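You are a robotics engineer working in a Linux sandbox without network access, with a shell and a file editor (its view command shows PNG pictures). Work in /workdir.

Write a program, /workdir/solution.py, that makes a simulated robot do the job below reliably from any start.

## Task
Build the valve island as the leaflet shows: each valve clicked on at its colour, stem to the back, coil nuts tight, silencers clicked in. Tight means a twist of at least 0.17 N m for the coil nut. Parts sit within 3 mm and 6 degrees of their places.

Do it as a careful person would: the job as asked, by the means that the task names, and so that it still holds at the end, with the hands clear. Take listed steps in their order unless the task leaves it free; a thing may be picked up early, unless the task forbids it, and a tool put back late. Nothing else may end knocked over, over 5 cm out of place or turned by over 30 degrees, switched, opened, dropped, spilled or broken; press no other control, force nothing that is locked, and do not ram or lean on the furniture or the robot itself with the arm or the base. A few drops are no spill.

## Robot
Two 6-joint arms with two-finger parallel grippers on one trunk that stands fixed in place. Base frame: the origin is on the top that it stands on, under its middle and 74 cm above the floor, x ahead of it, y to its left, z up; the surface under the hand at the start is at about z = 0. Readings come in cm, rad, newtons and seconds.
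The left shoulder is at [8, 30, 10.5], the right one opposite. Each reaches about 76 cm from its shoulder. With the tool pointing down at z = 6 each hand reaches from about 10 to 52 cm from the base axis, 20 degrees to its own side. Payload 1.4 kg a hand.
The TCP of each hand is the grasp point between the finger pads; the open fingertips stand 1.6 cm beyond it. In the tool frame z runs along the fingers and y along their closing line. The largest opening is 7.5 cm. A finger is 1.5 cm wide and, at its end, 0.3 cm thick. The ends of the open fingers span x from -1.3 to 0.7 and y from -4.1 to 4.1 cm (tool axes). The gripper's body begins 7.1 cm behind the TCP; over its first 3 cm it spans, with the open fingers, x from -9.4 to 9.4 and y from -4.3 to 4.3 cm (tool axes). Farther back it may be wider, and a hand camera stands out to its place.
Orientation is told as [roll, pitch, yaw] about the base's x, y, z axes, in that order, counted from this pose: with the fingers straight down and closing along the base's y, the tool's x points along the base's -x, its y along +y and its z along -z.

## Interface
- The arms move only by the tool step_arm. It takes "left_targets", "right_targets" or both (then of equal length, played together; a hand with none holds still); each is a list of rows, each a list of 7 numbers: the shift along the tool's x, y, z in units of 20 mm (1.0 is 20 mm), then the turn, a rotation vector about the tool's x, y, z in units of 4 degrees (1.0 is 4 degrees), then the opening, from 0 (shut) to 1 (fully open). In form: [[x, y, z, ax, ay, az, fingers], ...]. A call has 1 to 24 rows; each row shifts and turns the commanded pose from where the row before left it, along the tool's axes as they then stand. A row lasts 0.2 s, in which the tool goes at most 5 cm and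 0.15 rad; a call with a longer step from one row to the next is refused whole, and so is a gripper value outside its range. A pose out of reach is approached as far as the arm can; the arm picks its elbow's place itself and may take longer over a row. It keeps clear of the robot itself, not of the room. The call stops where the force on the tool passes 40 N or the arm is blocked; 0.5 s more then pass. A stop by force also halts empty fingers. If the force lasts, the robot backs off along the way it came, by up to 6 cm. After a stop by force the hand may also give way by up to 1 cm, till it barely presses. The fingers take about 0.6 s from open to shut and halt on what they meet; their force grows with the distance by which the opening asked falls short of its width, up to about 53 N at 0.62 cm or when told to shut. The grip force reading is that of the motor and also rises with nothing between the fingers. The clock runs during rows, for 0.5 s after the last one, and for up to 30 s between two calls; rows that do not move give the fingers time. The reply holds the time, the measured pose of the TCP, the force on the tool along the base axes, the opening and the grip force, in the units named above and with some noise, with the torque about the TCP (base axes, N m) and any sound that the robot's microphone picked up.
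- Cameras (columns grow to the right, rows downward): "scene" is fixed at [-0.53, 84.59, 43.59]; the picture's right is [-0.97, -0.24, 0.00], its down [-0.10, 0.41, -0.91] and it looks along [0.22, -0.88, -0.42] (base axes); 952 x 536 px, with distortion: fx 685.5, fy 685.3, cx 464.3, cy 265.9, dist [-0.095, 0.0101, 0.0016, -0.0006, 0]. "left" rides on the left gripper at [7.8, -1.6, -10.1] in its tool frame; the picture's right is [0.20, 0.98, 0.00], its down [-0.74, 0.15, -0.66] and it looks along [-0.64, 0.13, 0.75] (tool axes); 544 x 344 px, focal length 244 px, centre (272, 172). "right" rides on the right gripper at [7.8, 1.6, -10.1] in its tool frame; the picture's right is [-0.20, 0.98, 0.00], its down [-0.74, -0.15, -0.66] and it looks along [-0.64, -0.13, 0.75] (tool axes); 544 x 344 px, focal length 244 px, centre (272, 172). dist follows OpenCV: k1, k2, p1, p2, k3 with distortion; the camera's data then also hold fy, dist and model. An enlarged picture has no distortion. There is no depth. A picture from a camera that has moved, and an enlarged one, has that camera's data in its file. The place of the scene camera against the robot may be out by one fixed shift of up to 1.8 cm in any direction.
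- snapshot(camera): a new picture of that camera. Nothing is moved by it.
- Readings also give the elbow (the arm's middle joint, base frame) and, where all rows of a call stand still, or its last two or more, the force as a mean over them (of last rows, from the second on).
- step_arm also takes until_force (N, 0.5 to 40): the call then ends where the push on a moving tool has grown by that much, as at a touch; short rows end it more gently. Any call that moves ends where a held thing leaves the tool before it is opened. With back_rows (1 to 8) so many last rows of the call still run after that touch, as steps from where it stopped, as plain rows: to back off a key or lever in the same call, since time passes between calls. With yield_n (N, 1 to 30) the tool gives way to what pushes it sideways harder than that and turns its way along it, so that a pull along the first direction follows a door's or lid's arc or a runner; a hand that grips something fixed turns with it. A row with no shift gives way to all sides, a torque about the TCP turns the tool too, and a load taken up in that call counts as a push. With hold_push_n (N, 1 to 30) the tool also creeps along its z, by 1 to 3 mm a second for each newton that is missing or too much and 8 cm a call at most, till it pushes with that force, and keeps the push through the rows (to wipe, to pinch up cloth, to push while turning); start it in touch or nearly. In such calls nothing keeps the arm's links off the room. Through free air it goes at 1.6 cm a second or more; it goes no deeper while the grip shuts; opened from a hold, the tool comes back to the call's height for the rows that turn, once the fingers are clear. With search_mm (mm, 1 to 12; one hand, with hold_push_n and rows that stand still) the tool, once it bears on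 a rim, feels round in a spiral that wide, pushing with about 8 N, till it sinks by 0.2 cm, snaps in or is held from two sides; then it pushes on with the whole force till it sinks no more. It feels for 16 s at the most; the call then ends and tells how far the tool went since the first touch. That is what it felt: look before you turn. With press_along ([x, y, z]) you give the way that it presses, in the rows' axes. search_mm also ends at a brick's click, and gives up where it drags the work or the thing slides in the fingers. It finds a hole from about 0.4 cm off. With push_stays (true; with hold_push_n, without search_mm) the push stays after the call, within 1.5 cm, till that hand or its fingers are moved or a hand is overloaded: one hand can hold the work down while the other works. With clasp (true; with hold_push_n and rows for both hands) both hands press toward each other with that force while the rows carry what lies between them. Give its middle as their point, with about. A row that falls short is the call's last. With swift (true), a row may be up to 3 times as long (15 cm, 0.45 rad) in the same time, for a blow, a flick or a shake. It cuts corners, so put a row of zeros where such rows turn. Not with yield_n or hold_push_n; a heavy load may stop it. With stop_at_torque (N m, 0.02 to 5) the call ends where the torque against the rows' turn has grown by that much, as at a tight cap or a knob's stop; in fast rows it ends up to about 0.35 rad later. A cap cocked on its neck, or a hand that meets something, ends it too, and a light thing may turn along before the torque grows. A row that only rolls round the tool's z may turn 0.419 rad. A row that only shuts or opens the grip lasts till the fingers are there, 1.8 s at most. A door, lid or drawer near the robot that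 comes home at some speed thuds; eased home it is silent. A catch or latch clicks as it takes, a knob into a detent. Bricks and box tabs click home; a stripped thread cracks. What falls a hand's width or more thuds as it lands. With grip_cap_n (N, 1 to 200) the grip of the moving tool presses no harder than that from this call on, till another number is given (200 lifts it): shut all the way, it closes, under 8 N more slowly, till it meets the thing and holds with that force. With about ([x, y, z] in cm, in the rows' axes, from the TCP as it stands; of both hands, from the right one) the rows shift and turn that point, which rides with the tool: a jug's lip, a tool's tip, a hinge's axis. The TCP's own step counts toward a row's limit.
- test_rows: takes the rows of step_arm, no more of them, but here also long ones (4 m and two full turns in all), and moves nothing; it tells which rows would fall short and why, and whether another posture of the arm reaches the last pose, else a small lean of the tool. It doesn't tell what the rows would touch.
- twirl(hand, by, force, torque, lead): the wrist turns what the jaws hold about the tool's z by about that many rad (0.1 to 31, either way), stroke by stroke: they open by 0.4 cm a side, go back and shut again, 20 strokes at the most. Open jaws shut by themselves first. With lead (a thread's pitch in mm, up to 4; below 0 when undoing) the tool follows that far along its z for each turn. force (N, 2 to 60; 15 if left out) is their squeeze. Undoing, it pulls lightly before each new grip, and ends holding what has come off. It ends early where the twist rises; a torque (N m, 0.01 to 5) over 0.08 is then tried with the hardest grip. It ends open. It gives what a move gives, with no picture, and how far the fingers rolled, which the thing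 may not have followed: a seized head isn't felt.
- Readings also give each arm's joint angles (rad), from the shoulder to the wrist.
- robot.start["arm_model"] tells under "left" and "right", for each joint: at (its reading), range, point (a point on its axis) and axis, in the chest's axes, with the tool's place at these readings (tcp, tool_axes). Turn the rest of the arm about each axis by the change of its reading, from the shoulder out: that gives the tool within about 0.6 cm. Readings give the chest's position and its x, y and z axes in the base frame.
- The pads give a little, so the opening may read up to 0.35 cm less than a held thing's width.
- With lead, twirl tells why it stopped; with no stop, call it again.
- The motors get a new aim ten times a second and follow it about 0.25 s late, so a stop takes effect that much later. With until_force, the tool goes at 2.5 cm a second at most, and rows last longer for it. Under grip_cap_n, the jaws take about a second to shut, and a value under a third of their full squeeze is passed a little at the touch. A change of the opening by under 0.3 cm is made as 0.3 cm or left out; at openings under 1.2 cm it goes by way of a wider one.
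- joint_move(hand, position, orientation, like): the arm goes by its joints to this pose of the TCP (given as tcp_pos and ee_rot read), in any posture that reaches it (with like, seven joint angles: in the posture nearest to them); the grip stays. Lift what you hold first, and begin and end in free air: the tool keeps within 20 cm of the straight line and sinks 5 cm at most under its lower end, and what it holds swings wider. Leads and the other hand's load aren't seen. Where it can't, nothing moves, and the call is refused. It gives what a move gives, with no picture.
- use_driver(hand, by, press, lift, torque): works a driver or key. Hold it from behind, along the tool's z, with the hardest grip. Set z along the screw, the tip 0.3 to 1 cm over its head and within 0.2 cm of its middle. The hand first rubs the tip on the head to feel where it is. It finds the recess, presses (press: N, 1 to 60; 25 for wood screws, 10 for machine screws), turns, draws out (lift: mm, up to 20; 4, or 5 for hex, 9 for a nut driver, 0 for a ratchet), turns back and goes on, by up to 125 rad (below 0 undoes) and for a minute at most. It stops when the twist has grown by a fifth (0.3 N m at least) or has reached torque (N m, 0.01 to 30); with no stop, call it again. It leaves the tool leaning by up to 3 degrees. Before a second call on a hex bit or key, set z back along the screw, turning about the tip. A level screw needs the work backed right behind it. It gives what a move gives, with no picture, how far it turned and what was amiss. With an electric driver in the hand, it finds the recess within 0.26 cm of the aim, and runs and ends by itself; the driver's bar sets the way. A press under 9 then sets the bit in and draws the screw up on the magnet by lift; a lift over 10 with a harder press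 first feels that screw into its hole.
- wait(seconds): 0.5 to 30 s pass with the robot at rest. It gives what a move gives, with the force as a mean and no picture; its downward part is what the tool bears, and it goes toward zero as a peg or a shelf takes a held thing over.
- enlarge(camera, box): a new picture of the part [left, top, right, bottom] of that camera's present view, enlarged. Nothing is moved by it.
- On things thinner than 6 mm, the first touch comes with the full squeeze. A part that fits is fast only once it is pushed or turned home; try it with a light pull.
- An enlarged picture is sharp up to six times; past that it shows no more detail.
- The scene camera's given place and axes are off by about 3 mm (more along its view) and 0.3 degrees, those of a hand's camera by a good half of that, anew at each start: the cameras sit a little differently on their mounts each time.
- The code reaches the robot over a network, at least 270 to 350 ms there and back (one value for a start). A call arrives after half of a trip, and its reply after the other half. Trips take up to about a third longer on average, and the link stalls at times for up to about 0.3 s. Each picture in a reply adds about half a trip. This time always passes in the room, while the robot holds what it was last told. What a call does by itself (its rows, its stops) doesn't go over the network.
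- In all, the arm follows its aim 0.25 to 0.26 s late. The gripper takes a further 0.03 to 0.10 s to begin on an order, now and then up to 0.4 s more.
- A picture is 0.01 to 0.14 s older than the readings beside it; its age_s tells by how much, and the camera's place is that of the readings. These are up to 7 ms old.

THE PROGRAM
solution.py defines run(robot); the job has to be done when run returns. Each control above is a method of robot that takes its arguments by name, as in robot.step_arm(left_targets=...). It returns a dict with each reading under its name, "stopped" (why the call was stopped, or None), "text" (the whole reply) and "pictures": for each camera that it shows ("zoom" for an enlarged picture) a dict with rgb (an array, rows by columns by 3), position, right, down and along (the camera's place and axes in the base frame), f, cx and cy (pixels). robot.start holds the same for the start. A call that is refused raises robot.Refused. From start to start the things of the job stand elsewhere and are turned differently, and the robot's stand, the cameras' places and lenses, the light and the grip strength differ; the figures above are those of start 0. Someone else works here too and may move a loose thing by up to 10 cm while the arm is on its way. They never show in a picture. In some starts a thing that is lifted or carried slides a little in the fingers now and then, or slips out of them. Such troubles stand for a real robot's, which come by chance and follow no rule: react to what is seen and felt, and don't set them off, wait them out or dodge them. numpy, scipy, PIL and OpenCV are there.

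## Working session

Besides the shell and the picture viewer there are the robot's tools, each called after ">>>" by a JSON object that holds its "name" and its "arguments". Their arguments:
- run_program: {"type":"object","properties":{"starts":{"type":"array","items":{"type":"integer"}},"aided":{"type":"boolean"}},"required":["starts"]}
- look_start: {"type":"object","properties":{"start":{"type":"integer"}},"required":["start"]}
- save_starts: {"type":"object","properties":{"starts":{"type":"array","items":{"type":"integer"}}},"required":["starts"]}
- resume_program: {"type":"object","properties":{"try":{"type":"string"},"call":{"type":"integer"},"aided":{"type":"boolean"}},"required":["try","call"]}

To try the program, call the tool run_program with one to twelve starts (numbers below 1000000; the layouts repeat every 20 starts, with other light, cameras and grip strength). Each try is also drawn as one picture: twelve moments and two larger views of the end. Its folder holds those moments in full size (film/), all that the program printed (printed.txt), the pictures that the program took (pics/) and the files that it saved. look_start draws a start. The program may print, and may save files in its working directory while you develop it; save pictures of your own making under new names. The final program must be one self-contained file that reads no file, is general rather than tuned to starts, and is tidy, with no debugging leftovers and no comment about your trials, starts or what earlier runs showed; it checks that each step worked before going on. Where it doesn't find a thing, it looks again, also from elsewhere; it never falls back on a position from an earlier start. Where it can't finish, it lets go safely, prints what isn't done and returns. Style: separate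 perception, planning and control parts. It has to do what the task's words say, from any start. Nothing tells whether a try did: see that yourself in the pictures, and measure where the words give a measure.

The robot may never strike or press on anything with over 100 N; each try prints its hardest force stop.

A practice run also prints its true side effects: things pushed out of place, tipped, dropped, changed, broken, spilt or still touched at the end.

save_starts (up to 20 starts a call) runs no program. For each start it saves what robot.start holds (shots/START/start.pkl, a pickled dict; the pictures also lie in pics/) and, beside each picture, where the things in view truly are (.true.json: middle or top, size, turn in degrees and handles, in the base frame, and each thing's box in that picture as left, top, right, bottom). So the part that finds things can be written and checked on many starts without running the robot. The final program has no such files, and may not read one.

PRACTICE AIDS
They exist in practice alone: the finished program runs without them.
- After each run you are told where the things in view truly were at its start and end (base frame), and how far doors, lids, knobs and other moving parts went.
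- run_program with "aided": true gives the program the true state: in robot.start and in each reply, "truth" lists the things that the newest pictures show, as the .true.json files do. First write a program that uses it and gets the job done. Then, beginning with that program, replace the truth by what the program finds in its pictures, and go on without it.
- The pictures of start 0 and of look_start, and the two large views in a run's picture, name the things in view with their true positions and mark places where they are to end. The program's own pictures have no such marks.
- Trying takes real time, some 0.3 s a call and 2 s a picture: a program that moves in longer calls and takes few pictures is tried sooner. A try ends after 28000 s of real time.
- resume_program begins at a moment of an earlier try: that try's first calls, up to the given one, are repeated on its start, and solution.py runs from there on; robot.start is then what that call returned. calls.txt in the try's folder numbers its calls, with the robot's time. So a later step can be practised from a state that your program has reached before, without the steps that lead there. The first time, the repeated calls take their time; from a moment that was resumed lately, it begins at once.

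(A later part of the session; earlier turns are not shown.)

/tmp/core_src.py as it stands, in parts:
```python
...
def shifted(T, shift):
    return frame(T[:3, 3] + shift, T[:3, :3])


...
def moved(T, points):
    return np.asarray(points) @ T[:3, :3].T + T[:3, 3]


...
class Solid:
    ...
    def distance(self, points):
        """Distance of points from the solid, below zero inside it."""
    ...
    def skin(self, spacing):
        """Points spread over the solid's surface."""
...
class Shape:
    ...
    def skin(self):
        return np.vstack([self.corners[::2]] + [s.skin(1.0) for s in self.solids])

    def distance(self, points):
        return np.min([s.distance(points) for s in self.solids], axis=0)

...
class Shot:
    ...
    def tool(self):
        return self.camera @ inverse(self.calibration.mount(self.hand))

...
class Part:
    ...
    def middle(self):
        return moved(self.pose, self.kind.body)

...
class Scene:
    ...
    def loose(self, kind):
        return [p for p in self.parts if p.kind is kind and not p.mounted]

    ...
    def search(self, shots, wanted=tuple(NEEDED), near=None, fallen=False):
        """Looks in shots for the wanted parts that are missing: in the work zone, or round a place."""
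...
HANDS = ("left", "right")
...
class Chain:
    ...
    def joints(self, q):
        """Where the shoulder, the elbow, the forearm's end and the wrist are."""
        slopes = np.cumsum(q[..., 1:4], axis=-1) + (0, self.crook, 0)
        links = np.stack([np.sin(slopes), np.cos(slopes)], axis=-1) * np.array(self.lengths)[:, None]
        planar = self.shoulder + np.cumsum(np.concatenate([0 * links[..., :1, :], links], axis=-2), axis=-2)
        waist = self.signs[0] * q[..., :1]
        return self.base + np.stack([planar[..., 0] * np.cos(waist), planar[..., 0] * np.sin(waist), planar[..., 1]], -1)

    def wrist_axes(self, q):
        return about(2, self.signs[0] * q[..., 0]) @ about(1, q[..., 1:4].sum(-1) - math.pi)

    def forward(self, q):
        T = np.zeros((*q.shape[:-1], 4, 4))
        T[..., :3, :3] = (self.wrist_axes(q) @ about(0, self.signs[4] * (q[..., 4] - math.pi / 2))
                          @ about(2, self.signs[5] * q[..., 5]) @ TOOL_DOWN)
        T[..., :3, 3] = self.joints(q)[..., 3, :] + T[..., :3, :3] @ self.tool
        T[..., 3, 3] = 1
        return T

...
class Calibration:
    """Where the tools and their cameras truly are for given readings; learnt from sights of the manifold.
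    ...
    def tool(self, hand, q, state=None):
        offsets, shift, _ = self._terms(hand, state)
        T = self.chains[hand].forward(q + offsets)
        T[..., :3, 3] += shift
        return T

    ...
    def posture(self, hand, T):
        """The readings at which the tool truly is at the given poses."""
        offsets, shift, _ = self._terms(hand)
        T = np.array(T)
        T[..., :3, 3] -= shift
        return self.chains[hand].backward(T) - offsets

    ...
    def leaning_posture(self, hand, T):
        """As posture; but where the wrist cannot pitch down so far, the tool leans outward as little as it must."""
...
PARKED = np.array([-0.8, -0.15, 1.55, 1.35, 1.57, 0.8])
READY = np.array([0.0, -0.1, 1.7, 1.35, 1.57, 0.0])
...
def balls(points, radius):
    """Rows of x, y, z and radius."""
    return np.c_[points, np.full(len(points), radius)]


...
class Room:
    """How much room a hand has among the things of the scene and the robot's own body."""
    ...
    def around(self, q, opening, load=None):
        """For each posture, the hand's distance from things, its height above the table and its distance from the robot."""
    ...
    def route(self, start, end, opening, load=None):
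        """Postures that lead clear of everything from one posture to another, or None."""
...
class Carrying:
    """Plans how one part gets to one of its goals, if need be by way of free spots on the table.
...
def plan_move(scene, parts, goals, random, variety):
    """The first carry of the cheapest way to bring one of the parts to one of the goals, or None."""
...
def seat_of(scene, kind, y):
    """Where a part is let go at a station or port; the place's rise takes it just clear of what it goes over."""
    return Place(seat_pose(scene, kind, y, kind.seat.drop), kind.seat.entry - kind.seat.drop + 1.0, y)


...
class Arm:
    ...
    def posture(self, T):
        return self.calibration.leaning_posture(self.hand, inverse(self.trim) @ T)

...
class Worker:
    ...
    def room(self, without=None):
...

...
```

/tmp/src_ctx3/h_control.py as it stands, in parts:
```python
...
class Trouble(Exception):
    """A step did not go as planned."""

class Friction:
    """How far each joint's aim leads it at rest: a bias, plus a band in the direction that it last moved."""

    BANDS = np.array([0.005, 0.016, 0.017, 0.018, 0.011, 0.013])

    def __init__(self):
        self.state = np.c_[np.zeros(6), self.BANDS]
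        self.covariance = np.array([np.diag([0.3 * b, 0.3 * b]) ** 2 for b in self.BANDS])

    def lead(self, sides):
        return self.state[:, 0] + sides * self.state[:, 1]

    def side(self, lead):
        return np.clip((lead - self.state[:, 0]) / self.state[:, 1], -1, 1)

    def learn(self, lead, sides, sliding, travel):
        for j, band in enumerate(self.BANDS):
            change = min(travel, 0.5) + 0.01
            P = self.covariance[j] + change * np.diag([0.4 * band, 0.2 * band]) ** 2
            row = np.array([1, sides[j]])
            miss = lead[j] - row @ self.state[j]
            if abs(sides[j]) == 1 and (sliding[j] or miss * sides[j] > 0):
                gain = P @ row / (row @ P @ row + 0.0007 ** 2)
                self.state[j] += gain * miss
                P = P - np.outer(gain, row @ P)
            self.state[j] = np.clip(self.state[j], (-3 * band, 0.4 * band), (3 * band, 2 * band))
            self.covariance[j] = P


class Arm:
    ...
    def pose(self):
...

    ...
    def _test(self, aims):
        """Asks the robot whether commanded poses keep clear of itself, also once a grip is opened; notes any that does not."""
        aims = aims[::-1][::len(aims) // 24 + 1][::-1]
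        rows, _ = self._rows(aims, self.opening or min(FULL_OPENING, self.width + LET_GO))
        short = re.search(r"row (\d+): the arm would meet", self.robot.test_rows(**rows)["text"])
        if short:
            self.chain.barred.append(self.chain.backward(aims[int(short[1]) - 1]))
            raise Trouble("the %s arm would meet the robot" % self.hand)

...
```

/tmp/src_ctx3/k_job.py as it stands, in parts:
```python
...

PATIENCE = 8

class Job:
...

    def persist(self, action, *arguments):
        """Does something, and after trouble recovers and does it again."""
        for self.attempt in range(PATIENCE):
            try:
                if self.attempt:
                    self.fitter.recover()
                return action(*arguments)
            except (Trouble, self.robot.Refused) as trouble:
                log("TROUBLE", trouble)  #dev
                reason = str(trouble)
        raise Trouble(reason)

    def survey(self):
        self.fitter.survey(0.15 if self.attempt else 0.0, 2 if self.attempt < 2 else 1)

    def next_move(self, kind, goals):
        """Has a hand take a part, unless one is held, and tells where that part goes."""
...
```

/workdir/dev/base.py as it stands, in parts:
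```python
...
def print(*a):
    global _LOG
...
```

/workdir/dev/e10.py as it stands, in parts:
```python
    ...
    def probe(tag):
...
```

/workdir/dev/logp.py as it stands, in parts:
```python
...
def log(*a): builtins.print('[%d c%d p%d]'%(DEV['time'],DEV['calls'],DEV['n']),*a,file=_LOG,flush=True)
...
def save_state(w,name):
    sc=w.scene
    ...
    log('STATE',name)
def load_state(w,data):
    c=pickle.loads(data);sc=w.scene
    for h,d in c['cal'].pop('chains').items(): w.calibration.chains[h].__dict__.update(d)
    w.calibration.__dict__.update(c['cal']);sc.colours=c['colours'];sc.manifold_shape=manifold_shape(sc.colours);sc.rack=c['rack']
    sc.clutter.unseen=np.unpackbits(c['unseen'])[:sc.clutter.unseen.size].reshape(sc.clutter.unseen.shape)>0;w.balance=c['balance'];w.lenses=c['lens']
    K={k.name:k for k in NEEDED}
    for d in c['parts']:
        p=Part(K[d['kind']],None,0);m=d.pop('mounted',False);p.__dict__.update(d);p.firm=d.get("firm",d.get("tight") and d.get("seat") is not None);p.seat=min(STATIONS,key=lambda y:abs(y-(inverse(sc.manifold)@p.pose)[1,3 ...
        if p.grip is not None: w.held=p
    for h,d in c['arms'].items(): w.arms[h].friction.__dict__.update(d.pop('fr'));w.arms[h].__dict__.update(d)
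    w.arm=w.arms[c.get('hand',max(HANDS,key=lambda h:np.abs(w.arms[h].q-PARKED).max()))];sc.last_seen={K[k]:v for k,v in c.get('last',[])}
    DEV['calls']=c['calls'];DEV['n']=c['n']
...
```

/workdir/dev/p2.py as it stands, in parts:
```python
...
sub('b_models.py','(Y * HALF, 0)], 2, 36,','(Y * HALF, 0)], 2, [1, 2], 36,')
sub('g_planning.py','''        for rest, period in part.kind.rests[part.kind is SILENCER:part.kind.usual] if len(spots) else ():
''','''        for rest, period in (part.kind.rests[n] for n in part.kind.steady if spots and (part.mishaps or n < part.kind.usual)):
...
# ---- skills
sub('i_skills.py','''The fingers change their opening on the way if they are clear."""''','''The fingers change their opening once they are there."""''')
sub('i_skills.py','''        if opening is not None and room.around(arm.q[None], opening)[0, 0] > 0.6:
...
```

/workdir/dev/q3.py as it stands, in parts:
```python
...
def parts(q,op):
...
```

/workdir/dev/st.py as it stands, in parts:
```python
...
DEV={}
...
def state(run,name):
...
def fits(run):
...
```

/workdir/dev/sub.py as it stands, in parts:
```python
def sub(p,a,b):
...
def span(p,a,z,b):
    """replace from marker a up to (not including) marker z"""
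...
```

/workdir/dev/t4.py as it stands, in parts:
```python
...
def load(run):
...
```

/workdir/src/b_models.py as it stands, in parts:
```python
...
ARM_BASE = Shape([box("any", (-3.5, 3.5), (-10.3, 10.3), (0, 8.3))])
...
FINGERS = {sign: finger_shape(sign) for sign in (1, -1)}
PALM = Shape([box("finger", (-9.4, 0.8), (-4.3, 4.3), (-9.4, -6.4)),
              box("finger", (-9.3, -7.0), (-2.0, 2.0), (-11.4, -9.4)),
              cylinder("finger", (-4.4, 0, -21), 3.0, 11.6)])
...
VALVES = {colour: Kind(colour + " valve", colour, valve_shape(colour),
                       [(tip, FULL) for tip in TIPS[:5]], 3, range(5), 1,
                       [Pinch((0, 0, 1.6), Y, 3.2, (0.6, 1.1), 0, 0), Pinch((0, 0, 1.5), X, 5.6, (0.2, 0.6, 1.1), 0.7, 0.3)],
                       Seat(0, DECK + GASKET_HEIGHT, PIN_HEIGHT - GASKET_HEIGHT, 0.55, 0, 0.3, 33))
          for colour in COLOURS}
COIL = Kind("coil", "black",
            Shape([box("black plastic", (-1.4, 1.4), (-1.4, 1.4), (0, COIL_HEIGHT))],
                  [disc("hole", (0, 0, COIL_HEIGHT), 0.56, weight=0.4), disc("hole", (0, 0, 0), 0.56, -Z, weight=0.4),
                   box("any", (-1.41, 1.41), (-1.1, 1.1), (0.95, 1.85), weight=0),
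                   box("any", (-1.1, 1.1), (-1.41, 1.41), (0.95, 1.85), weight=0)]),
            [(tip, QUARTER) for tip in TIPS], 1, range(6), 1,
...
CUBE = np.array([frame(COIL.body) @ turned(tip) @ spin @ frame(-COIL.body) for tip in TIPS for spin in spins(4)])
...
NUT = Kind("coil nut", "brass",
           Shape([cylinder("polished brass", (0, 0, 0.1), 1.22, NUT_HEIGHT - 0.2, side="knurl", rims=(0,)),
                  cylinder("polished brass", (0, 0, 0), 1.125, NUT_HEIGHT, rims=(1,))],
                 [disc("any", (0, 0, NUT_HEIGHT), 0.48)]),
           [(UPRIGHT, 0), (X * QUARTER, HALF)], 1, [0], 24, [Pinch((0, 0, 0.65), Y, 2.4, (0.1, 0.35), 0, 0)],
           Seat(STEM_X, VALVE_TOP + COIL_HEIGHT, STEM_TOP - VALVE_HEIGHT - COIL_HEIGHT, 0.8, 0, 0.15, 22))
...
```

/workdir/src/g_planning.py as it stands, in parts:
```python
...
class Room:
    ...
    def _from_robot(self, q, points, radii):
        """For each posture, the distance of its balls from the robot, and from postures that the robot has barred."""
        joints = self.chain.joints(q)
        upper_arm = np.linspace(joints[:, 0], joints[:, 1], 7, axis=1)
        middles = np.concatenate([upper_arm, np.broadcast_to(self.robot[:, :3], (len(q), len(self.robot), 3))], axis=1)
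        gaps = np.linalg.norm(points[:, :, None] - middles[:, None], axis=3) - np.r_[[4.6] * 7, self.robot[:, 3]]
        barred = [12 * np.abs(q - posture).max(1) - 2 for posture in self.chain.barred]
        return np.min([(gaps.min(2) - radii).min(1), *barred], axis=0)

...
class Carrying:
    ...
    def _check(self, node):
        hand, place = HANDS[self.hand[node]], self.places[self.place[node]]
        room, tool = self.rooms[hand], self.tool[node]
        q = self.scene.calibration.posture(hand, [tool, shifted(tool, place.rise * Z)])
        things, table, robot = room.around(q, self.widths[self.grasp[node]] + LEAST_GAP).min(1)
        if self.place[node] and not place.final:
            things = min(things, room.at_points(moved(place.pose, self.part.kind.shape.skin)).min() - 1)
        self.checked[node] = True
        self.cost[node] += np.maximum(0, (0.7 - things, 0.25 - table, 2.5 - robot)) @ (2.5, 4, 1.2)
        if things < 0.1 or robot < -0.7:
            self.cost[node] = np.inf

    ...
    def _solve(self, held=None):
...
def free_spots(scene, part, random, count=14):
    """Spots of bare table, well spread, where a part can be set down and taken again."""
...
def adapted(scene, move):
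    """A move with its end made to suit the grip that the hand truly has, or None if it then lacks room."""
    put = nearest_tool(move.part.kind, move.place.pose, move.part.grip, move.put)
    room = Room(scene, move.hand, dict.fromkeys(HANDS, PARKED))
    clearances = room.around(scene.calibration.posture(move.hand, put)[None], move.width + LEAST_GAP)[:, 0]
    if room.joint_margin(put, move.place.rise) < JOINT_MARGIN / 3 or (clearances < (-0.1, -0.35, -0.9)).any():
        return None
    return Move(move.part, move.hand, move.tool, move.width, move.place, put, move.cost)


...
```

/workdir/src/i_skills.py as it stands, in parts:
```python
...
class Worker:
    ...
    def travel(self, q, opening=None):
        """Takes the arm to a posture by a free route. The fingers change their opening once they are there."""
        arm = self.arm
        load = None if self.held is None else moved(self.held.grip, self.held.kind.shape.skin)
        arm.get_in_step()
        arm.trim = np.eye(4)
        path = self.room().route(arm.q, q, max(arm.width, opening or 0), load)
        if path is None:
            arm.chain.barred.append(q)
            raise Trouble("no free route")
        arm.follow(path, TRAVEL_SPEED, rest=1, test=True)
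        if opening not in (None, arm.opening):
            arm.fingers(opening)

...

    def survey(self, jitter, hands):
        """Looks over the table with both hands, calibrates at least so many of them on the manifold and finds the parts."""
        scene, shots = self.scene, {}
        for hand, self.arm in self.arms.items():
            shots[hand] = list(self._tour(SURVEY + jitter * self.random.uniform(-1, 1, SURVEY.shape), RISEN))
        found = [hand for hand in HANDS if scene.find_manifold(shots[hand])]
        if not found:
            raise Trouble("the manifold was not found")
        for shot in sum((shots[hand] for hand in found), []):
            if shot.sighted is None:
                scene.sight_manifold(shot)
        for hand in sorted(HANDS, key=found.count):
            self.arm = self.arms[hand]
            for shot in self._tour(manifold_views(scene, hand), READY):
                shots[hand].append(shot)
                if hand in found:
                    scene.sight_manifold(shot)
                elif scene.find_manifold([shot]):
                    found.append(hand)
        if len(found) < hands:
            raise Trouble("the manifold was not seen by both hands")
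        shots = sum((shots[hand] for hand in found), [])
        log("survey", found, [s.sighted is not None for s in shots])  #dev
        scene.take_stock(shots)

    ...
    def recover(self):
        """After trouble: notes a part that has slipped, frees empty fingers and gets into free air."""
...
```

View /workdir/v/a.png

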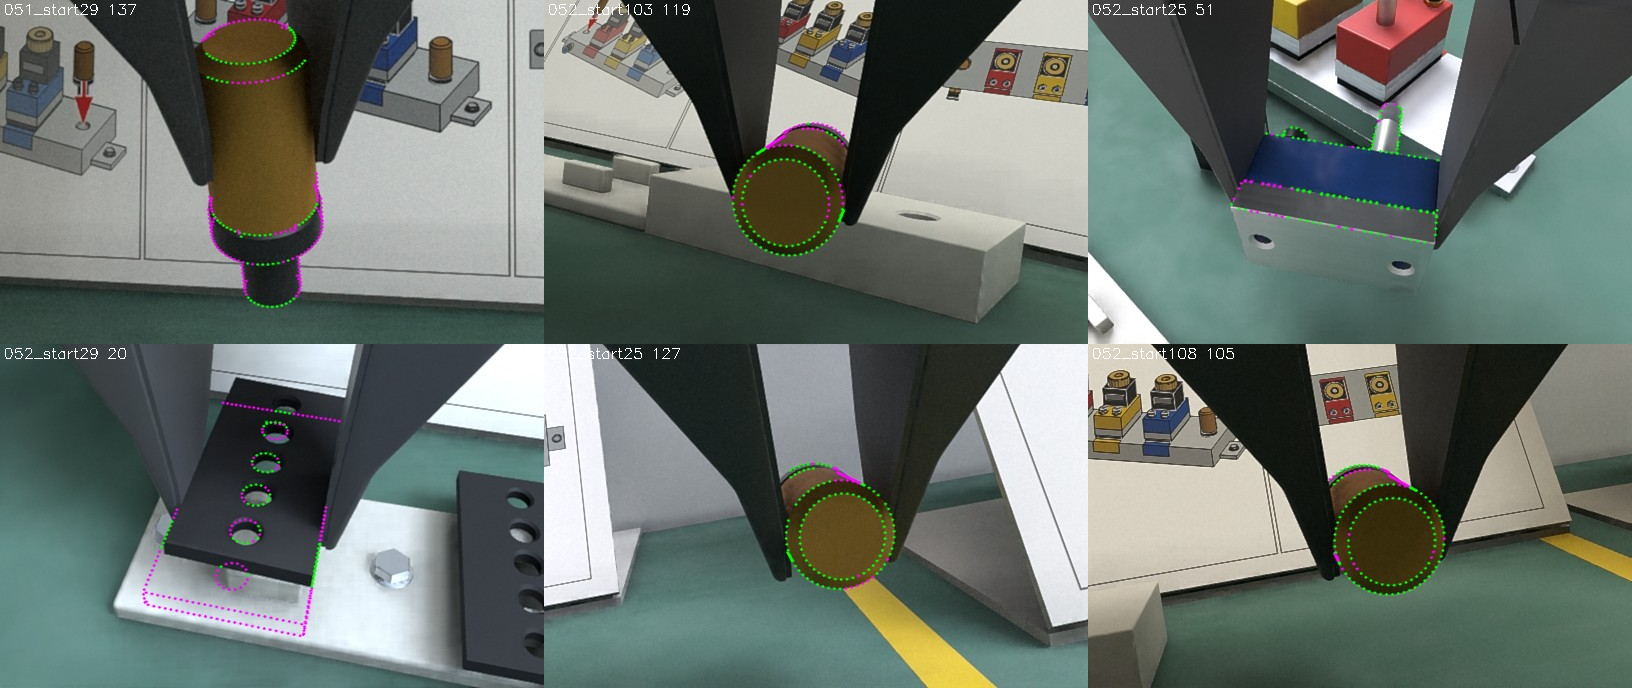

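```bash
cd /workdir/dev; python - <<'E'
import re
s=open('logp.py').read()
s=s.replace("p.kind=K[d['kind']];sc.parts.append(p)","p.kind=K[d['kind']];p.label=np.r_[p.label,[-9.]*(24-len(p.label))];sc.parts.append(p)")
open('logp.py','w').write(s)
E
python rp.py 052_start101 052_start107; grep -nE "take|TROUBLE|find|STATE" ../runs/052_start101/log.txt | tail -22 | cut -c1-200; grep -A18 "start 1$" ../layouts.txt | grep nut; grep -E "take|TROUBLE|find|STATE" ../runs/052_start106/log.txt | tail -12 | cut -c1-200
```

```text
052_start101 rack [] ['coil [10.1 13.3  1.4] q0.92 err 14.4'] 26s
052_start107 rack [] [] 21s
82:[547 c282 p55] TROUBLE the left arm was stopped: stopped in row 8 (left hand): the held thing left the tool; the commanded pose is now the measured one
83:[554 c287 p56] find blue valve [31.6 34.   0. ] 1 0
85:[560 c290 p57] take blue valve left shift [-0.05  0.24  0.08] tilt 37 open 7.5 q 0.81 TRUTH [31.5, 35.7, 1.6] yaw 109.0 tilt 90 err [-0.31 -0.12  0.1 ] -> None
90:[602 c312 p60] take blue valve left shift [ 0.13 -0.09  0.06] tilt 0 open 5.2 q 0.77 TRUTH [35.4, 43.0, 3.4] yaw -172.0 tilt 0 err [-0.27 -0.17  0.01] -> -5.8
102:[647 c336 p64] STATE p6
103:[653 c339 p65] take coil left shift [-0.07 -0.18  0.05] tilt 0 open 4.8 q 0.93 TRUTH [23.4, -1.2, 1.4] yaw -88.0 tilt 0 err [ 0.24 -0.58  0.02] -> -5.8
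111:[688 c361 p69] STATE p7
112:[692 c364 p70] take coil left shift [-0.02 -0.13 -0.05] tilt 0 open 4.8 q 0.92 TRUTH [10.0, 13.9, 1.4] yaw -28.0 tilt 0 err [ 0.04 -0.75 -0.07] -> 0.0
120:[736 c390 p74] STATE p8
121:[741 c393 p75] take coil left shift [-0.03 -0.16 -0.03] tilt 0 open 4.8 q 0.89 TRUTH [20.7, 3.6, 1.4] yaw -113.0 tilt 0 err [ 0.19 -0.53 -0.05] -> 5.8
129:[783 c419 p79] STATE p9
130:[798 c423 p80] take coil nut left shift [0.09 0.35 0.06] tilt 0 open 4.4 q 0.83 TRUTH [19.2, 45.3, 0.7] yaw 67.0 tilt 0 err [-0.48 -0.14  0.02] -> -5.8
172:[1127 c541 p88] STATE p10
175:[1154 c548 p89] TROUBLE the coil nut is not where it was
176:[1159 c551 p90] find coil nut [ 20.07 -19.51   0.  ] 1 1
178:[1164 c553 p90] TROUBLE the right arm was stopped: stopped in row 14 (right hand): the held thing left the tool; the commanded pose is now the measured one
180:[1178 c558 p90] TROUBLE the left arm would meet the robot
182:[1178 c559 p90] TROUBLE the left arm would meet the robot
184:[1178 c560 p90] TROUBLE the left arm would meet the robot
186:[1178 c561 p90] TROUBLE the left arm would meet the robot
188:[1178 c562 p90] TROUBLE the left arm would meet the robot
190:[1178 c563 p90] TROUBLE the left arm would meet the robot
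   coil nut [12.7, 37.1, 0.7] [2.4, 2.4, 1.3] -101.0 0 
   coil nut [19.2, 45.3, 0.7] [2.4, 2.4, 1.3] 67.0 0 
   coil nut [31.8, 42.7, 0.7] [2.4, 2.4, 1.3] 66.0 0 
[484 c245 p51] find yellow valve [19.82 12.77  0.  ] 1 1
[488 c248 p52] find yellow valve [19.82 -5.23  0.  ] 1 1
[494 c251 p53] find yellow valve [28.82  3.77  0.  ] 1 1
[497 c254 p54] find yellow valve [10.82  3.77  0.  ] 1 1
[503 c257 p55] find yellow valve [44.16 -2.23  0.  ] 1 0
[528 c268 p58] TROUBLE no yellow valve can be gripped
[538 c275 p61] TROUBLE no yellow valve can be gripped
[546 c282 p64] TROUBLE no yellow valve can be gripped
[555 c289 p67] TROUBLE no yellow valve can be gripped
[564 c296 p70] TROUBLE no yellow valve can be gripped
[573 c303 p73] TROUBLE no yellow valve can be gripped
[582 c310 p76] TROUBLE no yellow valve can be gripped
```

```bash
cd /workdir/dev; sed -n 179,192p ../runs/052_start101/log.txt | cut -c1-260; cat > g6.py <<'E'
from rp import *
w=state('052_start101','p10');sc=w.scene
for p in sc.loose(NUT): print(p.middle)
nut=min(sc.loose(NUT),key=lambda p:p.middle[0]+abs(p.middle[1]-37))
print(w.calibration.chains['left'].base,w.calibration.chains['left'].limits.T)
for v in range(4):
    m=plan_move(sc,[nut],[seat_of(sc,NUT,0)],w.random,v)
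    q=w.calibration.leaning_posture(m.hand,shifted(m.tool,2.8*Z));room=Room(sc,m.hand,dict.fromkeys(HANDS,PARKED))
    path=room.route(PARKED,q,4.4)
    print(m.hand,m.cost,'q',q,'x',m.tool[:3,0],'z',m.tool[:3,2],room.around(q[None],4.4).ravel());print(path)
    qq=np.vstack([np.linspace(a,b,8) for a,b in zip([PARKED,*path],path)]);print(room.around(qq,4.4)[2].round(1))
E
python g6.py
```

```text
[1178 c558 p90]    TEXT left hand would fall short: row 12, 13, 14 (row 12: the arm would meet the robot's body; short by 0.5 cm and 0.052 rad; no clear posture reaches the last pose from here; it does with the tool turned b
[1178 c558 p90] TROUBLE the left arm would meet the robot
[1178 c559 p90]    TEXT left hand would fall short: row 11 (row 11: the arm would meet the robot's body; short by 0.8 cm and 0.035 rad; no clear posture reaches the last pose from here)
[1178 c559 p90] TROUBLE the left arm would meet the robot
[1178 c560 p90]    TEXT left hand would fall short: row 11, 12, 13 (row 11: the arm would meet the robot's body; short by 1.3 cm and 0.122 rad; no clear posture reaches the last pose from here; it does with the tool turned b
[1178 c560 p90] TROUBLE the left arm would meet the robot
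[1178 c561 p90]    TEXT left hand would fall short: row 15 (row 15: the arm would meet the robot's body; short by 0.5 cm and 0.017 rad; no clear posture reaches the last pose from here)
[1178 c561 p90] TROUBLE the left arm would meet the robot
[1178 c562 p90]    TEXT left hand would fall short: row 11 (row 11: the arm would meet the robot's body; short by 0.8 cm and 0.035 rad; no clear posture reaches the last pose from here)
[1178 c562 p90] TROUBLE the left arm would meet the robot
[1178 c563 p90]    TEXT left hand would fall short: row 12, 13, 14, 15 (row 12: the arm would meet the robot's body; short by 0.6 cm and 0.07 rad; no clear posture reaches the last pose from here; it does with the tool turne
[1178 c563 p90] TROUBLE the left arm would meet the robot
[1178 c563 p90] END real 969 s cpu 98
[12.454 36.495  0.636]
[ 20.067 -19.51    0.667]
[ 6. 30.  0.] [[-2.583 -1.536  0.035 -1.536  0.035 -2.059]
 [ 3.019  2.059  3.054  1.536  3.107  2.059]]
left 8.756490760375316 q [-0.164 -0.279  2.501  1.2    1.752 -0.507] x [-0.819  0.428  0.382] z [-0.339  0.178 -0.924] [ 1.294  3.074 -0.335]
[[-0.8   -0.15   1.55   1.35   1.57   0.8  ]
 [-0.164 -0.326  2.406  1.342  1.752 -0.507]
 [-0.164 -0.279  2.501  1.2    1.752 -0.507]]
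[14.5 14.5 14.5 14.5 14.5 14.5 14.5 14.5 14.5 11.3  8.   4.9  2.4  0.7  0.3 -0.3 -0.3 -0.3 -0.3 -0.3 -0.3 -0.2 -0.3 -0.3]
left 10.630398341954841 q [-0.164 -0.279  2.501  1.2    1.752 -0.507] x [-0.819  0.428  0.382] z [-0.339  0.178 -0.924] [ 1.294  3.074 -0.335]
[[-0.8   -0.15   1.55   1.35   1.57   0.8  ]
 [-0.164 -0.326  2.406  1.342  1.752 -0.507]
 [-0.164 -0.279  2.501  1.2    1.752 -0.507]]
[14.5 14.5 14.5 14.5 14.5 14.5 14.5 14.5 14.5 11.3  8.   4.9  2.4  0.7  0.3 -0.3 -0.3 -0.3 -0.3 -0.3 -0.3 -0.2 -0.3 -0.3]
left 10.872373985544574 q [-1.032  0.095  2.267  1.263  1.49   0.149] x [-0.401 -0.768  0.499] z [-0.231 -0.443 -0.866] [ 0.241  2.999 -0.684]
[[-0.8   -0.15   1.55   1.35   1.57   0.8  ]
 [-1.032  0.095  2.267  1.263  1.49   0.149]
 [-1.032  0.095  2.267  1.263  1.49   0.149]]
[14.5 14.5 14.5 14.5 14.5 14.5 14.5 14.5 14.5 12.7 10.8  8.7  6.7  4.4  1.7 -0.7 -0.7 -0.7 -0.7 -0.7 -0.7 -0.7 -0.7 -0.7]
left 15.264207240607085 q [-0.164 -0.279  2.501  1.2    1.752 -0.507] x [-0.819  0.428  0.382] z [-0.339  0.178 -0.924] [ 1.294  3.074 -0.335]
[[-0.8   -0.15   1.55   1.35   1.57   0.8  ]
 [-0.164 -0.326  2.406  1.342  1.752 -0.507]
 [-0.164 -0.279  2.501  1.2    1.752 -0.507]]
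[14.5 14.5 14.5 14.5 14.5 14.5 14.5 14.5 14.5 11.3  8.   4.9  2.4  0.7  0.3 -0.3 -0.3 -0.3 -0.3 -0.3 -0.3 -0.2 -0.3 -0.3]
```

```bash
cd /workdir/runs; for d in $(ls -d 0[3-5]*_start{1,21}); do echo $d $(tail -1 $d/printed.txt | cut -c1-80); grep -E "take coil nut|meet" $d/log.txt | cut -c1-170| head -8; done; grep -l "would meet" 0[3-5]*/log.txt; python - <<'E'
import re,numpy as np
for i,t in enumerate(open('/workdir/layouts.txt').read().split('--- start ')[1:]):
    for l in t.split('\n')[1:]:
        m=re.match(r'\s+(.*?) (\[.*?\]) (\[.*?\]) (\S+) (\S+)',l)
        if m:
            p=np.array(eval(m[2]));d=min(np.hypot(p[0]-6,p[1]-30),np.hypot(p[0]-6,p[1]+30))
            if p[2]<4 and (d<13 or np.hypot(*p[:2])<13): print(i,m[1],p,m[4],m[5],'%.1f'%d)
E
```

```text
031_start1 Not done: no coil nut can be gripped; not mounted: 1 x coil nut; not mounted: 2
[733 c369 p77] take coil nut left shift [-0.01  0.54  0.03] tilt 0 open 4.4 q 0.84 TRUTH [19.2, 45.3, 0.7] yaw 67.0 tilt 0 err [-0.41 -0.16 -0.04] -> -5.8
[1081 c498 p91] take coil nut left shift [0.15 0.04 0.03] tilt 0 open 4.4 q 0.86 TRUTH [31.8, 42.7, 0.7] yaw 66.0 tilt 0 err [-0.26 -0.18 -0.01] -> 0.0
034_start1
037_start21 Not done: no gasket can be gripped; not mounted: 1 x gasket; not mounted: 1 x re
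039_start1 Not done: the yellow valve is not where it was; not mounted: 1 x yellow valve; n
[381 c184 p44]    TEXT left hand out of reach, approached as far as the arm can: row 1 (row 1: the arm would meet the robot's body; short by 1.1 cm and 0.017 rad)
[381 c185 p44]    TEXT left hand would fall short: row 1 (row 1: the arm would meet the robot's body; short by 2.0 cm and 0.052 rad; another posture of the arm reaches th
[381 c186 p44]    TEXT left hand would fall short: row 1 (row 1: the arm would meet the robot's body; short by 2.0 cm and 0.052 rad; another posture of the arm reaches th
[381 c187 p44]    TEXT left hand would fall short: row 1, 2, 3, 4, 5, 6, 7, 8, 9, 10 (row 1: the arm would meet the robot's body; short by 2.0 cm and 0.052 rad; another p
[381 c188 p44]    TEXT left hand would fall short: row 1 (row 1: the arm would meet the robot's body; short by 1.9 cm and 0.052 rad; another posture of the arm reaches th
[381 c189 p44]    TEXT left hand would fall short: row 1, 2, 3, 4, 5, 6, 7, 8, 9 (row 1: the arm would meet the robot's body; short by 2.1 cm and 0.052 rad; no clear post
[386 c192 p44]    TEXT left hand out of reach, approached as far as the arm can: row 1 (row 1: the arm would meet the robot's body; short by 0.8 cm and 0.017 rad)
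[387 c194 p44]    TEXT left hand out of reach, approached as far as the arm can: row 1 (row 1: the arm would meet the robot's body; short by 2.0 cm and 0.052 rad)
039_start21 Not done: a gasket was not found; not mounted: 1 x gasket; not mounted: 1 x red
041_start1 The valve island is built.
[746 c390 p76] take coil nut left shift [-0.09  0.4   0.04] tilt 0 open 4.4 q 0.83 TRUTH [19.2, 45.3, 0.7] yaw 67.0 tilt 0 err [-0.39 -0.11 -0.02] -> -5.8
[1081 c508 p85] take coil nut left shift [-0.06  0.29  0.03] tilt 0 open 4.4 q 0.86 TRUTH [31.8, 42.7, 0.7] yaw 66.0 tilt 0 err [-0.29  0.01 -0.05] -> 0.0
[1414 c624 p96] take coil nut left shift [-0.16  0.24  0.02] tilt 29 open 4.4 q 0.86 TRUTH [12.7, 37.1, 0.7] yaw -101.0 tilt 0 err [-0.32 -0.44 -0.05] -> None
[1476 c653 p101] take coil nut left shift [0.08 0.37 0.05] tilt 0 open 4.4 q 0.81 TRUTH [22.0, -7.5, 0.7] yaw 23.0 tilt 0 err [ 0.65 -0.57  0.01] -> 5.8
041_start21 The valve island is built.
[743 c390 p76] take coil nut left shift [0.01 0.17 0.04] tilt 0 open 4.4 q 0.82 TRUTH [31.8, 42.7, 0.7] yaw 66.0 tilt 0 err [-0.29 -0.09 -0.03] -> -5.8
[1079 c513 p85] take coil nut left shift [0.17 0.28 0.04] tilt 0 open 4.4 q 0.79 TRUTH [19.2, 45.3, 0.7] yaw 67.0 tilt 0 err [-0.37 -0.19  0.01] -> 0.0
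[1432 c646 p97]    TEXT left hand would fall short: row 3, 4, 5 (row 3: the arm would meet the robot's body; short by 0.3 cm and 0.0 rad; no clear posture reaches the las
[1432 c646 p97] TROUBLE the left arm would meet the robot
[1447 c651 p98] take coil nut left shift [-0.07  0.14  0.01] tilt 29 open 4.4 q 0.82 TRUTH [12.7, 37.1, 0.7] yaw -101.0 tilt 0 err [-0.27 -0.41 -0.05] -> None
[1491 c672 p101] take coil nut left shift [ 0.24 -0.25  0.01] tilt 0 open 4.4 q 0.83 TRUTH [27.9, 37.0, 0.7] yaw -8.0 tilt 0 err [-0.16 -0.25 -0.04] -> 5.8
031_start5/log.txt
031_start6/log.txt
037_start12/log.txt
037_start13/log.txt
037_start25/log.txt
039_start1/log.txt
039_start27/log.txt
039_start5/log.txt
041_start21/log.txt
052_start101/log.txt
0 coil nut [13.6 20.4  0.7] -145.0 0 12.2
0 coil nut [17.9 30.4  0.7] 109.0 0 11.9
1 coil nut [12.7 37.1  0.7] -101.0 0 9.8
12 coil nut [13.4 23.1  0.7] -106.0 0 10.1
14 coil nut [11.8 20.6  0.7] -138.0 0 11.0
18 coil nut [14.6 26.8  0.7] -61.0 0 9.2
```

```bash
cd /workdir/dev; grep -l test_rows *.py | tr '\n' ' '; ls /workdir/runs | tr '\n' ' ' | cut -c1-900; ls /workdir/runs/*/*.pkl | grep -v -E "state_|fits" | head -30
```

```text
e11.py e14.py e9.py final_fallback.py 002_start1 003_start0 004_start0 005_start4 005_start6 006_start24 006_start4 007_start0 008_start4 009_start4 010_start0 011_start0 012_start7 013_start10 013_start13 013_start16 013_start19 013_start5 013_start8 014_start10 015_start10 016_start10 017_start10 018_start10 019_start10 020_start10 021_start10 022_start10 023_start10 024_start10 025_start10 026_start10 027_start10 028_start10 029_start1 029_start2 029_start3 030_start0 031_start1 031_start11 031_start4 031_start5 031_start6 031_start7 031_start8 031_start9 032_start11 033_start11 034_start1 035_start11 036_start11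 037_start0 037_start10 037_start12 037_start13 037_start14 037_start15 037_start16 037_start17 037_start18 037_start19 037_start21 037_start25 038_start25 039_start1 039_start11 039_start13 039_start14 039_start21 039_start22 039_start23 039_start24 039_start25 039_start27 039_start5 039_start6 040_start0 041_sta
/workdir/runs/004_start0/L0.pkl
/workdir/runs/004_start0/La0.pkl
/workdir/runs/004_start0/La1.pkl
/workdir/runs/004_start0/La2.pkl
/workdir/runs/004_start0/La3.pkl
/workdir/runs/004_start0/M0.pkl
/workdir/runs/004_start0/M1.pkl
/workdir/runs/004_start0/M2.pkl
/workdir/runs/004_start0/M3.pkl
/workdir/runs/004_start0/M4.pkl
/workdir/runs/004_start0/N0.pkl
/workdir/runs/004_start0/N1.pkl
/workdir/runs/004_start0/N2.pkl
/workdir/runs/004_start0/S0.pkl
/workdir/runs/004_start0/S1.pkl
/workdir/runs/004_start0/S2.pkl
/workdir/runs/004_start0/S3.pkl
/workdir/runs/004_start0/S4.pkl
/workdir/runs/004_start0/S5.pkl
/workdir/runs/005_start4/O_coil0.pkl
/workdir/runs/005_start4/O_nut0.pkl
/workdir/runs/005_start4/O_silencer0.pkl
/workdir/runs/005_start4/O_silencer1.pkl
/workdir/runs/005_start4/O_valve0.pkl
/workdir/runs/005_start4/O_valve1.pkl
/workdir/runs/005_start4/S0.pkl
/workdir/runs/005_start4/SM.pkl
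/workdir/runs/005_start4/SM0.pkl
/workdir/runs/005_start4/SM1.pkl
/workdir/runs/005_start4/SM2.pkl
```

```bash
cd /workdir/dev; cat e14.py | head -50; ls /workdir/runs/034_start1 /workdir/runs/040_start0 | head -20; head -c 600 /workdir/runs/034_start1/printed.txt; grep -l "034_start1" *.py
```

```text
def run(robot):
    w=Fitter(robot);cal=w.calibration;rng=np.random.default_rng(1)
    for h in HANDS: w.arms[h].follow(np.array([RISEN,PARKED if h=='right' else READY]),3.5)
    arm=w.arms['left'];ch=arm.chain;room=Room(w.scene,'left',{h:a.q for h,a in w.arms.items()}) if False else None
    sc=w.scene;sc.bodies=lambda without=None:[]
    room=Room(sc,'left',{h:a.q for h,a in w.arms.items()});out=[]
    def model(q,op):
        a=room.around(q,op);return np.minimum(a[0],a[2])
    while len(out)<700:
        T=frame(rng.uniform((-2,-25,2),(26,45,5)),about(2,rng.uniform(-4,4))@about(1,rng.uniform(-1,1))@TOOL_DOWN)
        op=rng.choice([.4,3.5,7.5]);Ts=np.array([shifted(T,z*Z) for z in np.linspace(12,0,16)]);q=ch.backward(Ts)
        if ch.margin(q).min()<.05: continue
        m=model(q,op)
        if m[0]<2.5 or m.min()>2.5 or m.min()<-2: continue
        path=np.linspace(arm.q,q[0],9)[1:]
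        if model(path,op).min()<1.5: continue
        aims=list(ch.forward(path))+list(Ts[1:]);arm.opening=op
        try: t=robot.test_rows(**arm._rows(aims))['text']
        except robot.Refused as e: continue
        out.append((ch.backward(np.array(aims)),op,t))
    pickle.dump(dict(out=out,right=w.arms['right'].q,start={k:v for k,v in robot.start.items()}),open('probe.pkl','wb'))
/workdir/runs/034_start1:
calls.txt
film
film.png
log.txt
pics
printed.txt
self2.pkl
solution.py

/workdir/runs/040_start0:
calls.txt
film
film.png
log.txt
pics
printed.txt
probe.pkl
solution.py
```

```bash
cd /workdir/dev; cat > g7.py <<'E'
from rp import *
d=pickle.load(open('/workdir/runs/040_start0/probe.pkl','rb'));cal=Calibration(d['start']);sc=Scene(cal);sc.bodies=lambda without=None:[]
room=Room(sc,'left',{'left':READY,'right':d['right']});ch=cal.chains['left']
rows=[]
for q,op,t in d['out']:
    m=re.search(r"row (\d+): the arm would meet",t);k=int(m[1])-1 if m else None
    if not m and 'every row' not in t: continue
    a=room.around(q,op)
    rows.append((q,op,k,a[2]))
bad=np.array([r[3][r[2]] for r in rows if r[2] is not None]);ok=np.array([r[3][:r[2]].min() for r in rows if r[2]!=0])
print(len(rows),len(bad));print('first failing',np.percentile(bad,[0,5,25,50,75,90,95,100]).round(2));print('lowest passing',np.percentile(ok,[0,5,25,50,75]).round(2))
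allq=[(r[3][i],0) for r in rows for i in range(8,r[2] if r[2] is not None else 23)]+[(r[3][i],1) for r in rows if r[2] is not None for i in range(r[2],r[2]+1)]
A=np.array(allq)
for lo in np.arange(-1.5,2.5,.3): s=(A[:,0]>=lo)&(A[:,0]<lo+.3);print('%.1f'%lo,s.sum(),A[s,1].sum())
pickle.dump(rows,open('/tmp/rows.pkl','wb'))
E
python g7.py
```

```text
700 223
first failing [-2.64 -1.71 -0.94 -0.5   0.29  0.89  1.22  3.35]
lowest passing [-2.46 -1.1  -0.31  0.51  1.37]
-1.5 53 22.0
-1.2 88 18.0
-0.9 159 38.0
-0.6 256 38.0
-0.3 312 20.0
0.0 391 11.0
0.3 488 23.0
0.6 572 11.0
0.9 618 10.0
1.2 647 6.0
1.5 650 3.0
1.8 646 1.0
2.1 654 0.0
2.4 616 0.0
```

```bash
cd /workdir/dev; cat > g8.py <<'E'
from rp import *
from scipy.optimize import least_squares,minimize
d=pickle.load(open('/workdir/runs/040_start0/probe.pkl','rb'));cal=Calibration(d['start']);ch=cal.chains['left']
rows=pickle.load(open('/tmp/rows.pkl','rb'))
def groups(op):
    lens=np.array([8.5,-1.8,-10.9]);G={'palm':balls(PALM.solids[0].skin(1.0),.0),'motor':balls([(-4.4,0,z) for z in (-11,-14,-17)],3.6),'lens':balls([lens,lens-1.5*Z],2.1)}
    for i,n in enumerate(('tip','blade','root')): G[n]=np.vstack([balls(FINGERS[s].solids[i].skin(.8)+Y*s*op/2,0) for s in (1,-1)])
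    return G
GG={op:groups(op) for op in (.4,3.5,7.5)}
def feats(q,op):
    T=ch.forward(q);J=ch.joints(q);out={}
    P={n:(moved(T,b[:,:3]),b[:,3]) for n,b in GG[op].items()}
    P['wrist']=(np.array([J[2],J[3],J[3]+ch.wrist_axes(q)[:,0]*5]),np.array([4.5,3.5,3.8]))
    for n,(p,r) in P.items():
        seg=lambda a,b:np.linalg.norm(p-(a+np.clip((p-a)@(b-a)/((b-a)@(b-a)),0,1)[:,None]*(b-a)),axis=1)
        out[n,'upper']=(seg(J[0],J[1])-4.6-r).min()
        out[n,'base']=(ARM_BASE.distance(p-ch.base)-r).min()
        out[n,'trunk']=(seg(0*Z,np.array([-8.4,0,30]))-5.9-r).min()
    return out
B=[];O=[]
for q,op,k,m in rows:
    if k is not None and k>8: B.append(feats(q[k],op));O.append(feats(q[k-1],op))
    elif k is None: O.append(feats(q[8+np.argmin(m[8:])],op))
keys=list(B[0]);B=np.array([[b[k] for k in keys] for b in B]);O=np.array([[b[k] for k in keys] for b in O])
def loss(x): return (np.log1p(np.exp(4*(B-x).min(1))).sum()+np.log1p(np.exp(-4*(O-x).min(1))).sum())+.3*(x**2).sum()
x=np.zeros(len(keys))
for it in range(6):
    for j in range(len(keys)):
        c=np.arange(-3,3,.1);x[j]=c[np.argmin([loss(np.r_[x[:j],v,x[j+1:]]) for v in c])]
cnt=np.bincount((B-x).argmin(1),minlength=len(keys))
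for k,v,n,i in zip(keys,x,cnt,range(99)):
    if n: print(k,round(v,1),n,np.percentile((B-x).min(1)[(B-x).argmin(1)==i],[10,50,90,100]).round(1),'ok',np.sort((O-x)[:,i])[:4].round(1))
print(np.percentile((B-x).min(1),[0,5,25,50,75,90,95,100]).round(2),np.percentile((O-x).min(1),[0,2,5,25,50]).round(2))
E
python g8.py
```

```text
('palm', 'upper') 0.6 16 [-1.   0.3  0.9  1.1] ok [-1.5 -0.8 -0.7 -0.7]
('palm', 'base') 0.1 27 [-0.9  0.2  1.2  1.8] ok [-1.1 -1.1 -0.8 -0.8]
('palm', 'trunk') 0.0 33 [-0.9  0.3  1.7  6.4] ok [-1.2 -1.2 -1.1 -0.8]
('lens', 'upper') -0.6 43 [-0.4 -0.   0.2  0.6] ok [-0.3 -0.3 -0.3 -0.2]
('lens', 'base') -1.3 16 [-0.5  0.4  1.6  2.3] ok [-0.6 -0.6 -0.6 -0.4]
('lens', 'trunk') -1.1 11 [-0.8  0.2  4.1 12.8] ok [-0.6 -0.6 -0.5 -0.5]
('tip', 'trunk') 0.2 10 [-0.7  0.2  1.4  1.9] ok [-1.2 -0.9 -0.7 -0.7]
('blade', 'base') -0.2 16 [-0.5  0.1  1.4  2.9] ok [-0.6 -0.6 -0.3 -0.3]
('blade', 'trunk') 0.7 35 [-0.9  0.2  7.1 11.9] ok [-1.7 -1.2 -1.2 -1. ]
('root', 'upper') 0.2 3 [-0.1 -0.1  0.   0. ] ok [-0.2 -0.   0.1  0.1]
('root', 'base') -0.8 1 [-0.7 -0.7 -0.7 -0.7] ok [-0.3 -0.3 -0.   0.3]
('root', 'trunk') -0.5 4 [-0.8  0.2  1.6  1.8] ok [-0.9 -0.7 -0.5 -0.5]
('wrist', 'upper') 1.7 2 [ 1.3  7.1 13.  14.4] ok [-0.  0.  0.  1.]
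('wrist', 'trunk') -1.0 3 [-0.   0.3  5.1  6.3] ok [-0.6 -0.   0.1  0.3]
[-1.59 -1.06 -0.28  0.12  0.67  1.75  4.14 14.42] [-1.65 -0.79 -0.56  0.28  1.1 ]
```

```bash
cd /workdir/dev; cat > g6.py <<'E'
from rp import *
w=state('052_start101','p10');sc=w.scene
nut=min(sc.loose(NUT),key=lambda p:p.middle[0]+abs(p.middle[1]-37))
c=Carrying(sc,nut,[seat_of(sc,NUT,0)],np.zeros((3,3)))
out=[]
for n in np.flatnonzero(c.place==0):
    room=c.rooms[HANDS[c.hand[n]]];T=c.tool[n];q=sc.calibration.posture('left',[T,shifted(T,2.8*Z)])
    a=room.around(q,3.1)
    out.append((a[2].min(),a[0].min(),q[0],math.degrees(math.acos(-T[2,2])),a[2]))
out.sort(key=lambda o:-o[0]);print(len(out))
for o in out[:22]: print('robot %.1f things %.1f'%o[:2],o[2].round(2),'tilt %d'%o[3],o[4].round(1))
E
python g6.py
```

```text
310
robot -0.0 things 1.0 [-1.04  0.31  2.25  1.19  1.49  0.14] tilt 37 [ 0. -0.]
robot -0.2 things 0.8 [-1.03  0.16  2.32  1.14  1.49  0.15] tilt 29 [-0.2 -0.2]
robot -0.3 things 1.3 [-0.88  0.31  2.25  1.19  1.55  0.06] tilt 37 [-0.1 -0.3]
robot -0.4 things 0.6 [-0.16 -0.21  2.58  1.05  1.75 -0.51] tilt 22 [-0.3 -0.4]
robot -0.5 things 0.4 [-0.17 -0.21  2.59  1.04  1.75 -0.51] tilt 22 [-0.3 -0.5]
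robot -0.5 things -1.3 [ 0.14  0.03  2.58  1.06  1.87 -0.4 ] tilt 37 [-0.5 -0.4]
robot -0.7 things -0.9 [-0.1  -0.05  2.54  1.06  1.8  -0.41] tilt 29 [-0.7 -0.1]
robot -0.8 things 0.0 [-1.2   0.3   2.27  1.18  1.42  0.22] tilt 37 [-0.8 -0.1]
robot -0.8 things -1.6 [-0.05  0.11  2.5   1.08  1.83 -0.33] tilt 37 [-0.8 -0.6]
robot -0.8 things 1.5 [-0.72  0.3   2.27  1.18  1.61 -0.02] tilt 37 [-0.5 -0.8]
robot -0.8 things 1.2 [-0.47 -0.44  2.61  1.04  1.6  -0.59] tilt 7 [-0.7 -0.8]
robot -0.9 things 1.2 [-0.47 -0.44  2.61  1.03  1.6  -0.59] tilt 7 [-0.7 -0.9]
robot -0.9 things -0.3 [-1.18  0.15  2.34  1.13  1.44  0.24] tilt 29 [-0.9 -0.1]
robot -1.0 things -0.4 [ 0.07 -0.14  2.61  1.05  1.84 -0.5 ] tilt 29 [-0.3 -1. ]
robot -1.0 things -0.7 [-0.22  0.18  2.42  1.11  1.78 -0.26] tilt 37 [-0.9 -1. ]
robot -1.0 things 1.2 [-0.88  0.16  2.32  1.14  1.55  0.05] tilt 29 [-0.9 -1. ]
robot -1.0 things -0.7 [-1.17 -0.    2.41  1.08  1.45  0.27] tilt 22 [-1.  -0.1]
robot -1.0 things -0.2 [-1.03  0.01  2.39  1.09  1.5   0.16] tilt 22 [-1.  -0.6]
robot -1.0 things 1.6 [-0.25 -0.37  2.61  1.06  1.69 -0.62] tilt 14 [-0.7 -1. ]
robot -1.1 things -0.6 [-1.15 -0.16  2.47  1.05  1.47  0.3 ] tilt 14 [-1.1 -0.1]
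robot -1.1 things -0.8 [-1.12 -0.32  2.54  1.02  1.49  0.33] tilt 7 [-1.1 -0.1]
robot -1.1 things -0.9 [-1.08 -0.5   2.6   1.    1.52  0.37] tilt 0 [-1.1 -0.1]
```

```bash
cd /workdir/dev; cat > p3.py <<'E'
from sub import *
sub('h_control.py','''class Friction:''','''class Barred(Trouble):
    """A move was not begun, as there is no room for it."""


class Friction:''')
sub('h_control.py','raise Trouble("the %s arm would meet the robot"','raise Barred("the %s arm would meet the robot"')
sub('i_skills.py','raise Trouble("no free route")','raise Barred("no free route")')
sub('g_planning.py','.max(1) - 2 for posture','.max(1) - 2.5 for posture')
sub('g_planning.py','robot < -0.7','robot < -1.3')
sub('g_planning.py','(-0.1, -0.35, -0.9)','(-0.1, -0.35, -1.5)')
sub('k_job.py','PATIENCE = 8','PATIENCE = 12')
span('k_job.py','    def persist','    def survey','''    def persist(self, action, *arguments):
        """Does something, and after trouble recovers and does it again. Moves that were not begun count for little."""
        self.attempt = 0
        while True:
            try:
                if self.attempt:
                    self.fitter.recover()
                return action(*arguments)
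            except (Trouble, self.robot.Refused) as trouble:
                log("TROUBLE", trouble)  #dev
                save_state(self.fitter, "t%d" % DEV["calls"])  #dev
                self.attempt += 0.15 if isinstance(trouble, Barred) else 1
                if self.attempt >= PATIENCE:
                    raise Trouble(str(trouble)) from trouble

''')
E
python p3.py; cat > g9.py <<'E'
from rp import *
def chain_of(sc,part,goals,w):
    t=time.time();c=Carrying(sc,part,goals,np.zeros((3,3)),free_spots(sc,part,w.random))
    for node in np.flatnonzero(c.place==0): c._check(node)
    print('start nodes',(c.place==0).sum(),np.isfinite(c.cost[c.place==0]).sum(),'all',len(c.cost))
    total,ch=c._solve();print('total %.1f'%total,'%.1fs'%(time.time()-t))
    for n in ch: print('   ',HANDS[c.hand[n]],c.places[c.place[n]].pose[:3,3].round(1),'zaxis',c.places[c.place[n]].pose[:3,2].round(1),'tilt %d'%math.degrees(math.acos(-c.tool[n][2,2])),'%.1f'%c.cost[n])
    return c
if __name__=='__main__':
    w=state('052_start104','p7');sc=w.scene
    f=[f for f in fits('052_start104') if f['n']==103][-1]
    coil=sc.loose(COIL)[0];coil.pose=f['pose'];coil.mishaps=1;print(f['pose'].round(2))
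    for G in CUBE[[0,1,2,3,4,8,12,16]]:
        coil.pose=f['pose']@G;print(coil.pose[:3,2].round(1),coil.pose[:3,0].round(1));chain_of(sc,coil,[seat_of(sc,COIL,y) for y in (0,5.8)],w)
    w=state('052_start106','p4');sc=w.scene
    f=[f for f in fits('052_start106') if f['name']=='yellow valve'][-1];v=sc.loose(VALVES['yellow'])[0];v.pose=f['pose'];v.mishaps=1;print(v.pose.round(2))
    c=chain_of(sc,v,[seat_of(sc,v.kind,0)],w)
    out=[]
    for n in np.flatnonzero(c.place==0):
        h=HANDS[c.hand[n]];room=c.rooms[h];T=c.tool[n];q=sc.calibration.posture(h,[T,shifted(T,4.7*Z)]);a=room.around(q,c.widths[c.grasp[n]]+.7).min(1);out.append((min(a[0],a[2]+1.3),h,a))
    for o in sorted(out,key=lambda o:-o[0])[:5]: print(o)
E
python g9.py
```

```text
[[-0.83 -0.01  0.56 39.51]
 [ 0.56 -0.01  0.83  7.91]
 [-0.    1.    0.01  1.39]
 [ 0.    0.    0.    1.  ]]
[0.6 0.8 0. ] [-0.8  0.6 -0. ]
start nodes 45 31 all 70586
total inf 1.3s
[0.6 0.8 0. ] [-0. -0.  1.]
start nodes 45 31 all 71082
total inf 0.6s
[0.6 0.8 0. ] [ 0.8 -0.6  0. ]
start nodes 45 31 all 72354
total inf 0.6s
[0.6 0.8 0. ] [ 0.  0. -1.]
start nodes 45 31 all 69698
total inf 0.6s
[ 0.  0. -1.] [-0.8  0.6 -0. ]
start nodes 57 43 all 70782
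total inf 0.6s
[-0. -0.  1.] [-0.8  0.6 -0. ]
start nodes 57 43 all 75494
total 2.1 0.6s
    left [40.3  9.1  0. ] zaxis [-0. -0.  1.] tilt 15 0.7
    left [30.2  3.5  6. ] zaxis [0. 0. 1.] tilt 14 1.4
[-0.8  0.6 -0. ] [-0.6 -0.8 -0. ]
start nodes 12 12 all 70097
total inf 0.4s
[ 0.8 -0.6  0. ] [0.6 0.8 0. ]
start nodes 12 12 all 71065
total inf 0.4s
[[-0.43  0.01 -0.9   3.78]
 [-0.9  -0.01  0.43 16.29]
 [-0.01  1.    0.01  2.09]
 [ 0.    0.    0.    1.  ]]
start nodes 44 0 all 21297
total inf 1.5s
(np.float64(-1.2171698399973592), 'left', array([-1.173,  1.516, -2.517]))
(np.float64(-1.217169839997361), 'right', array([-1.173,  1.516, -2.517]))
(np.float64(-1.2252792375891985), 'left', array([-1.225,  1.892, -1.917]))
(np.float64(-1.2442519329273887), 'left', array([-0.65 ,  1.338, -2.544]))
(np.float64(-1.2442519329273891), 'right', array([-0.65 ,  1.338, -2.544]))
```

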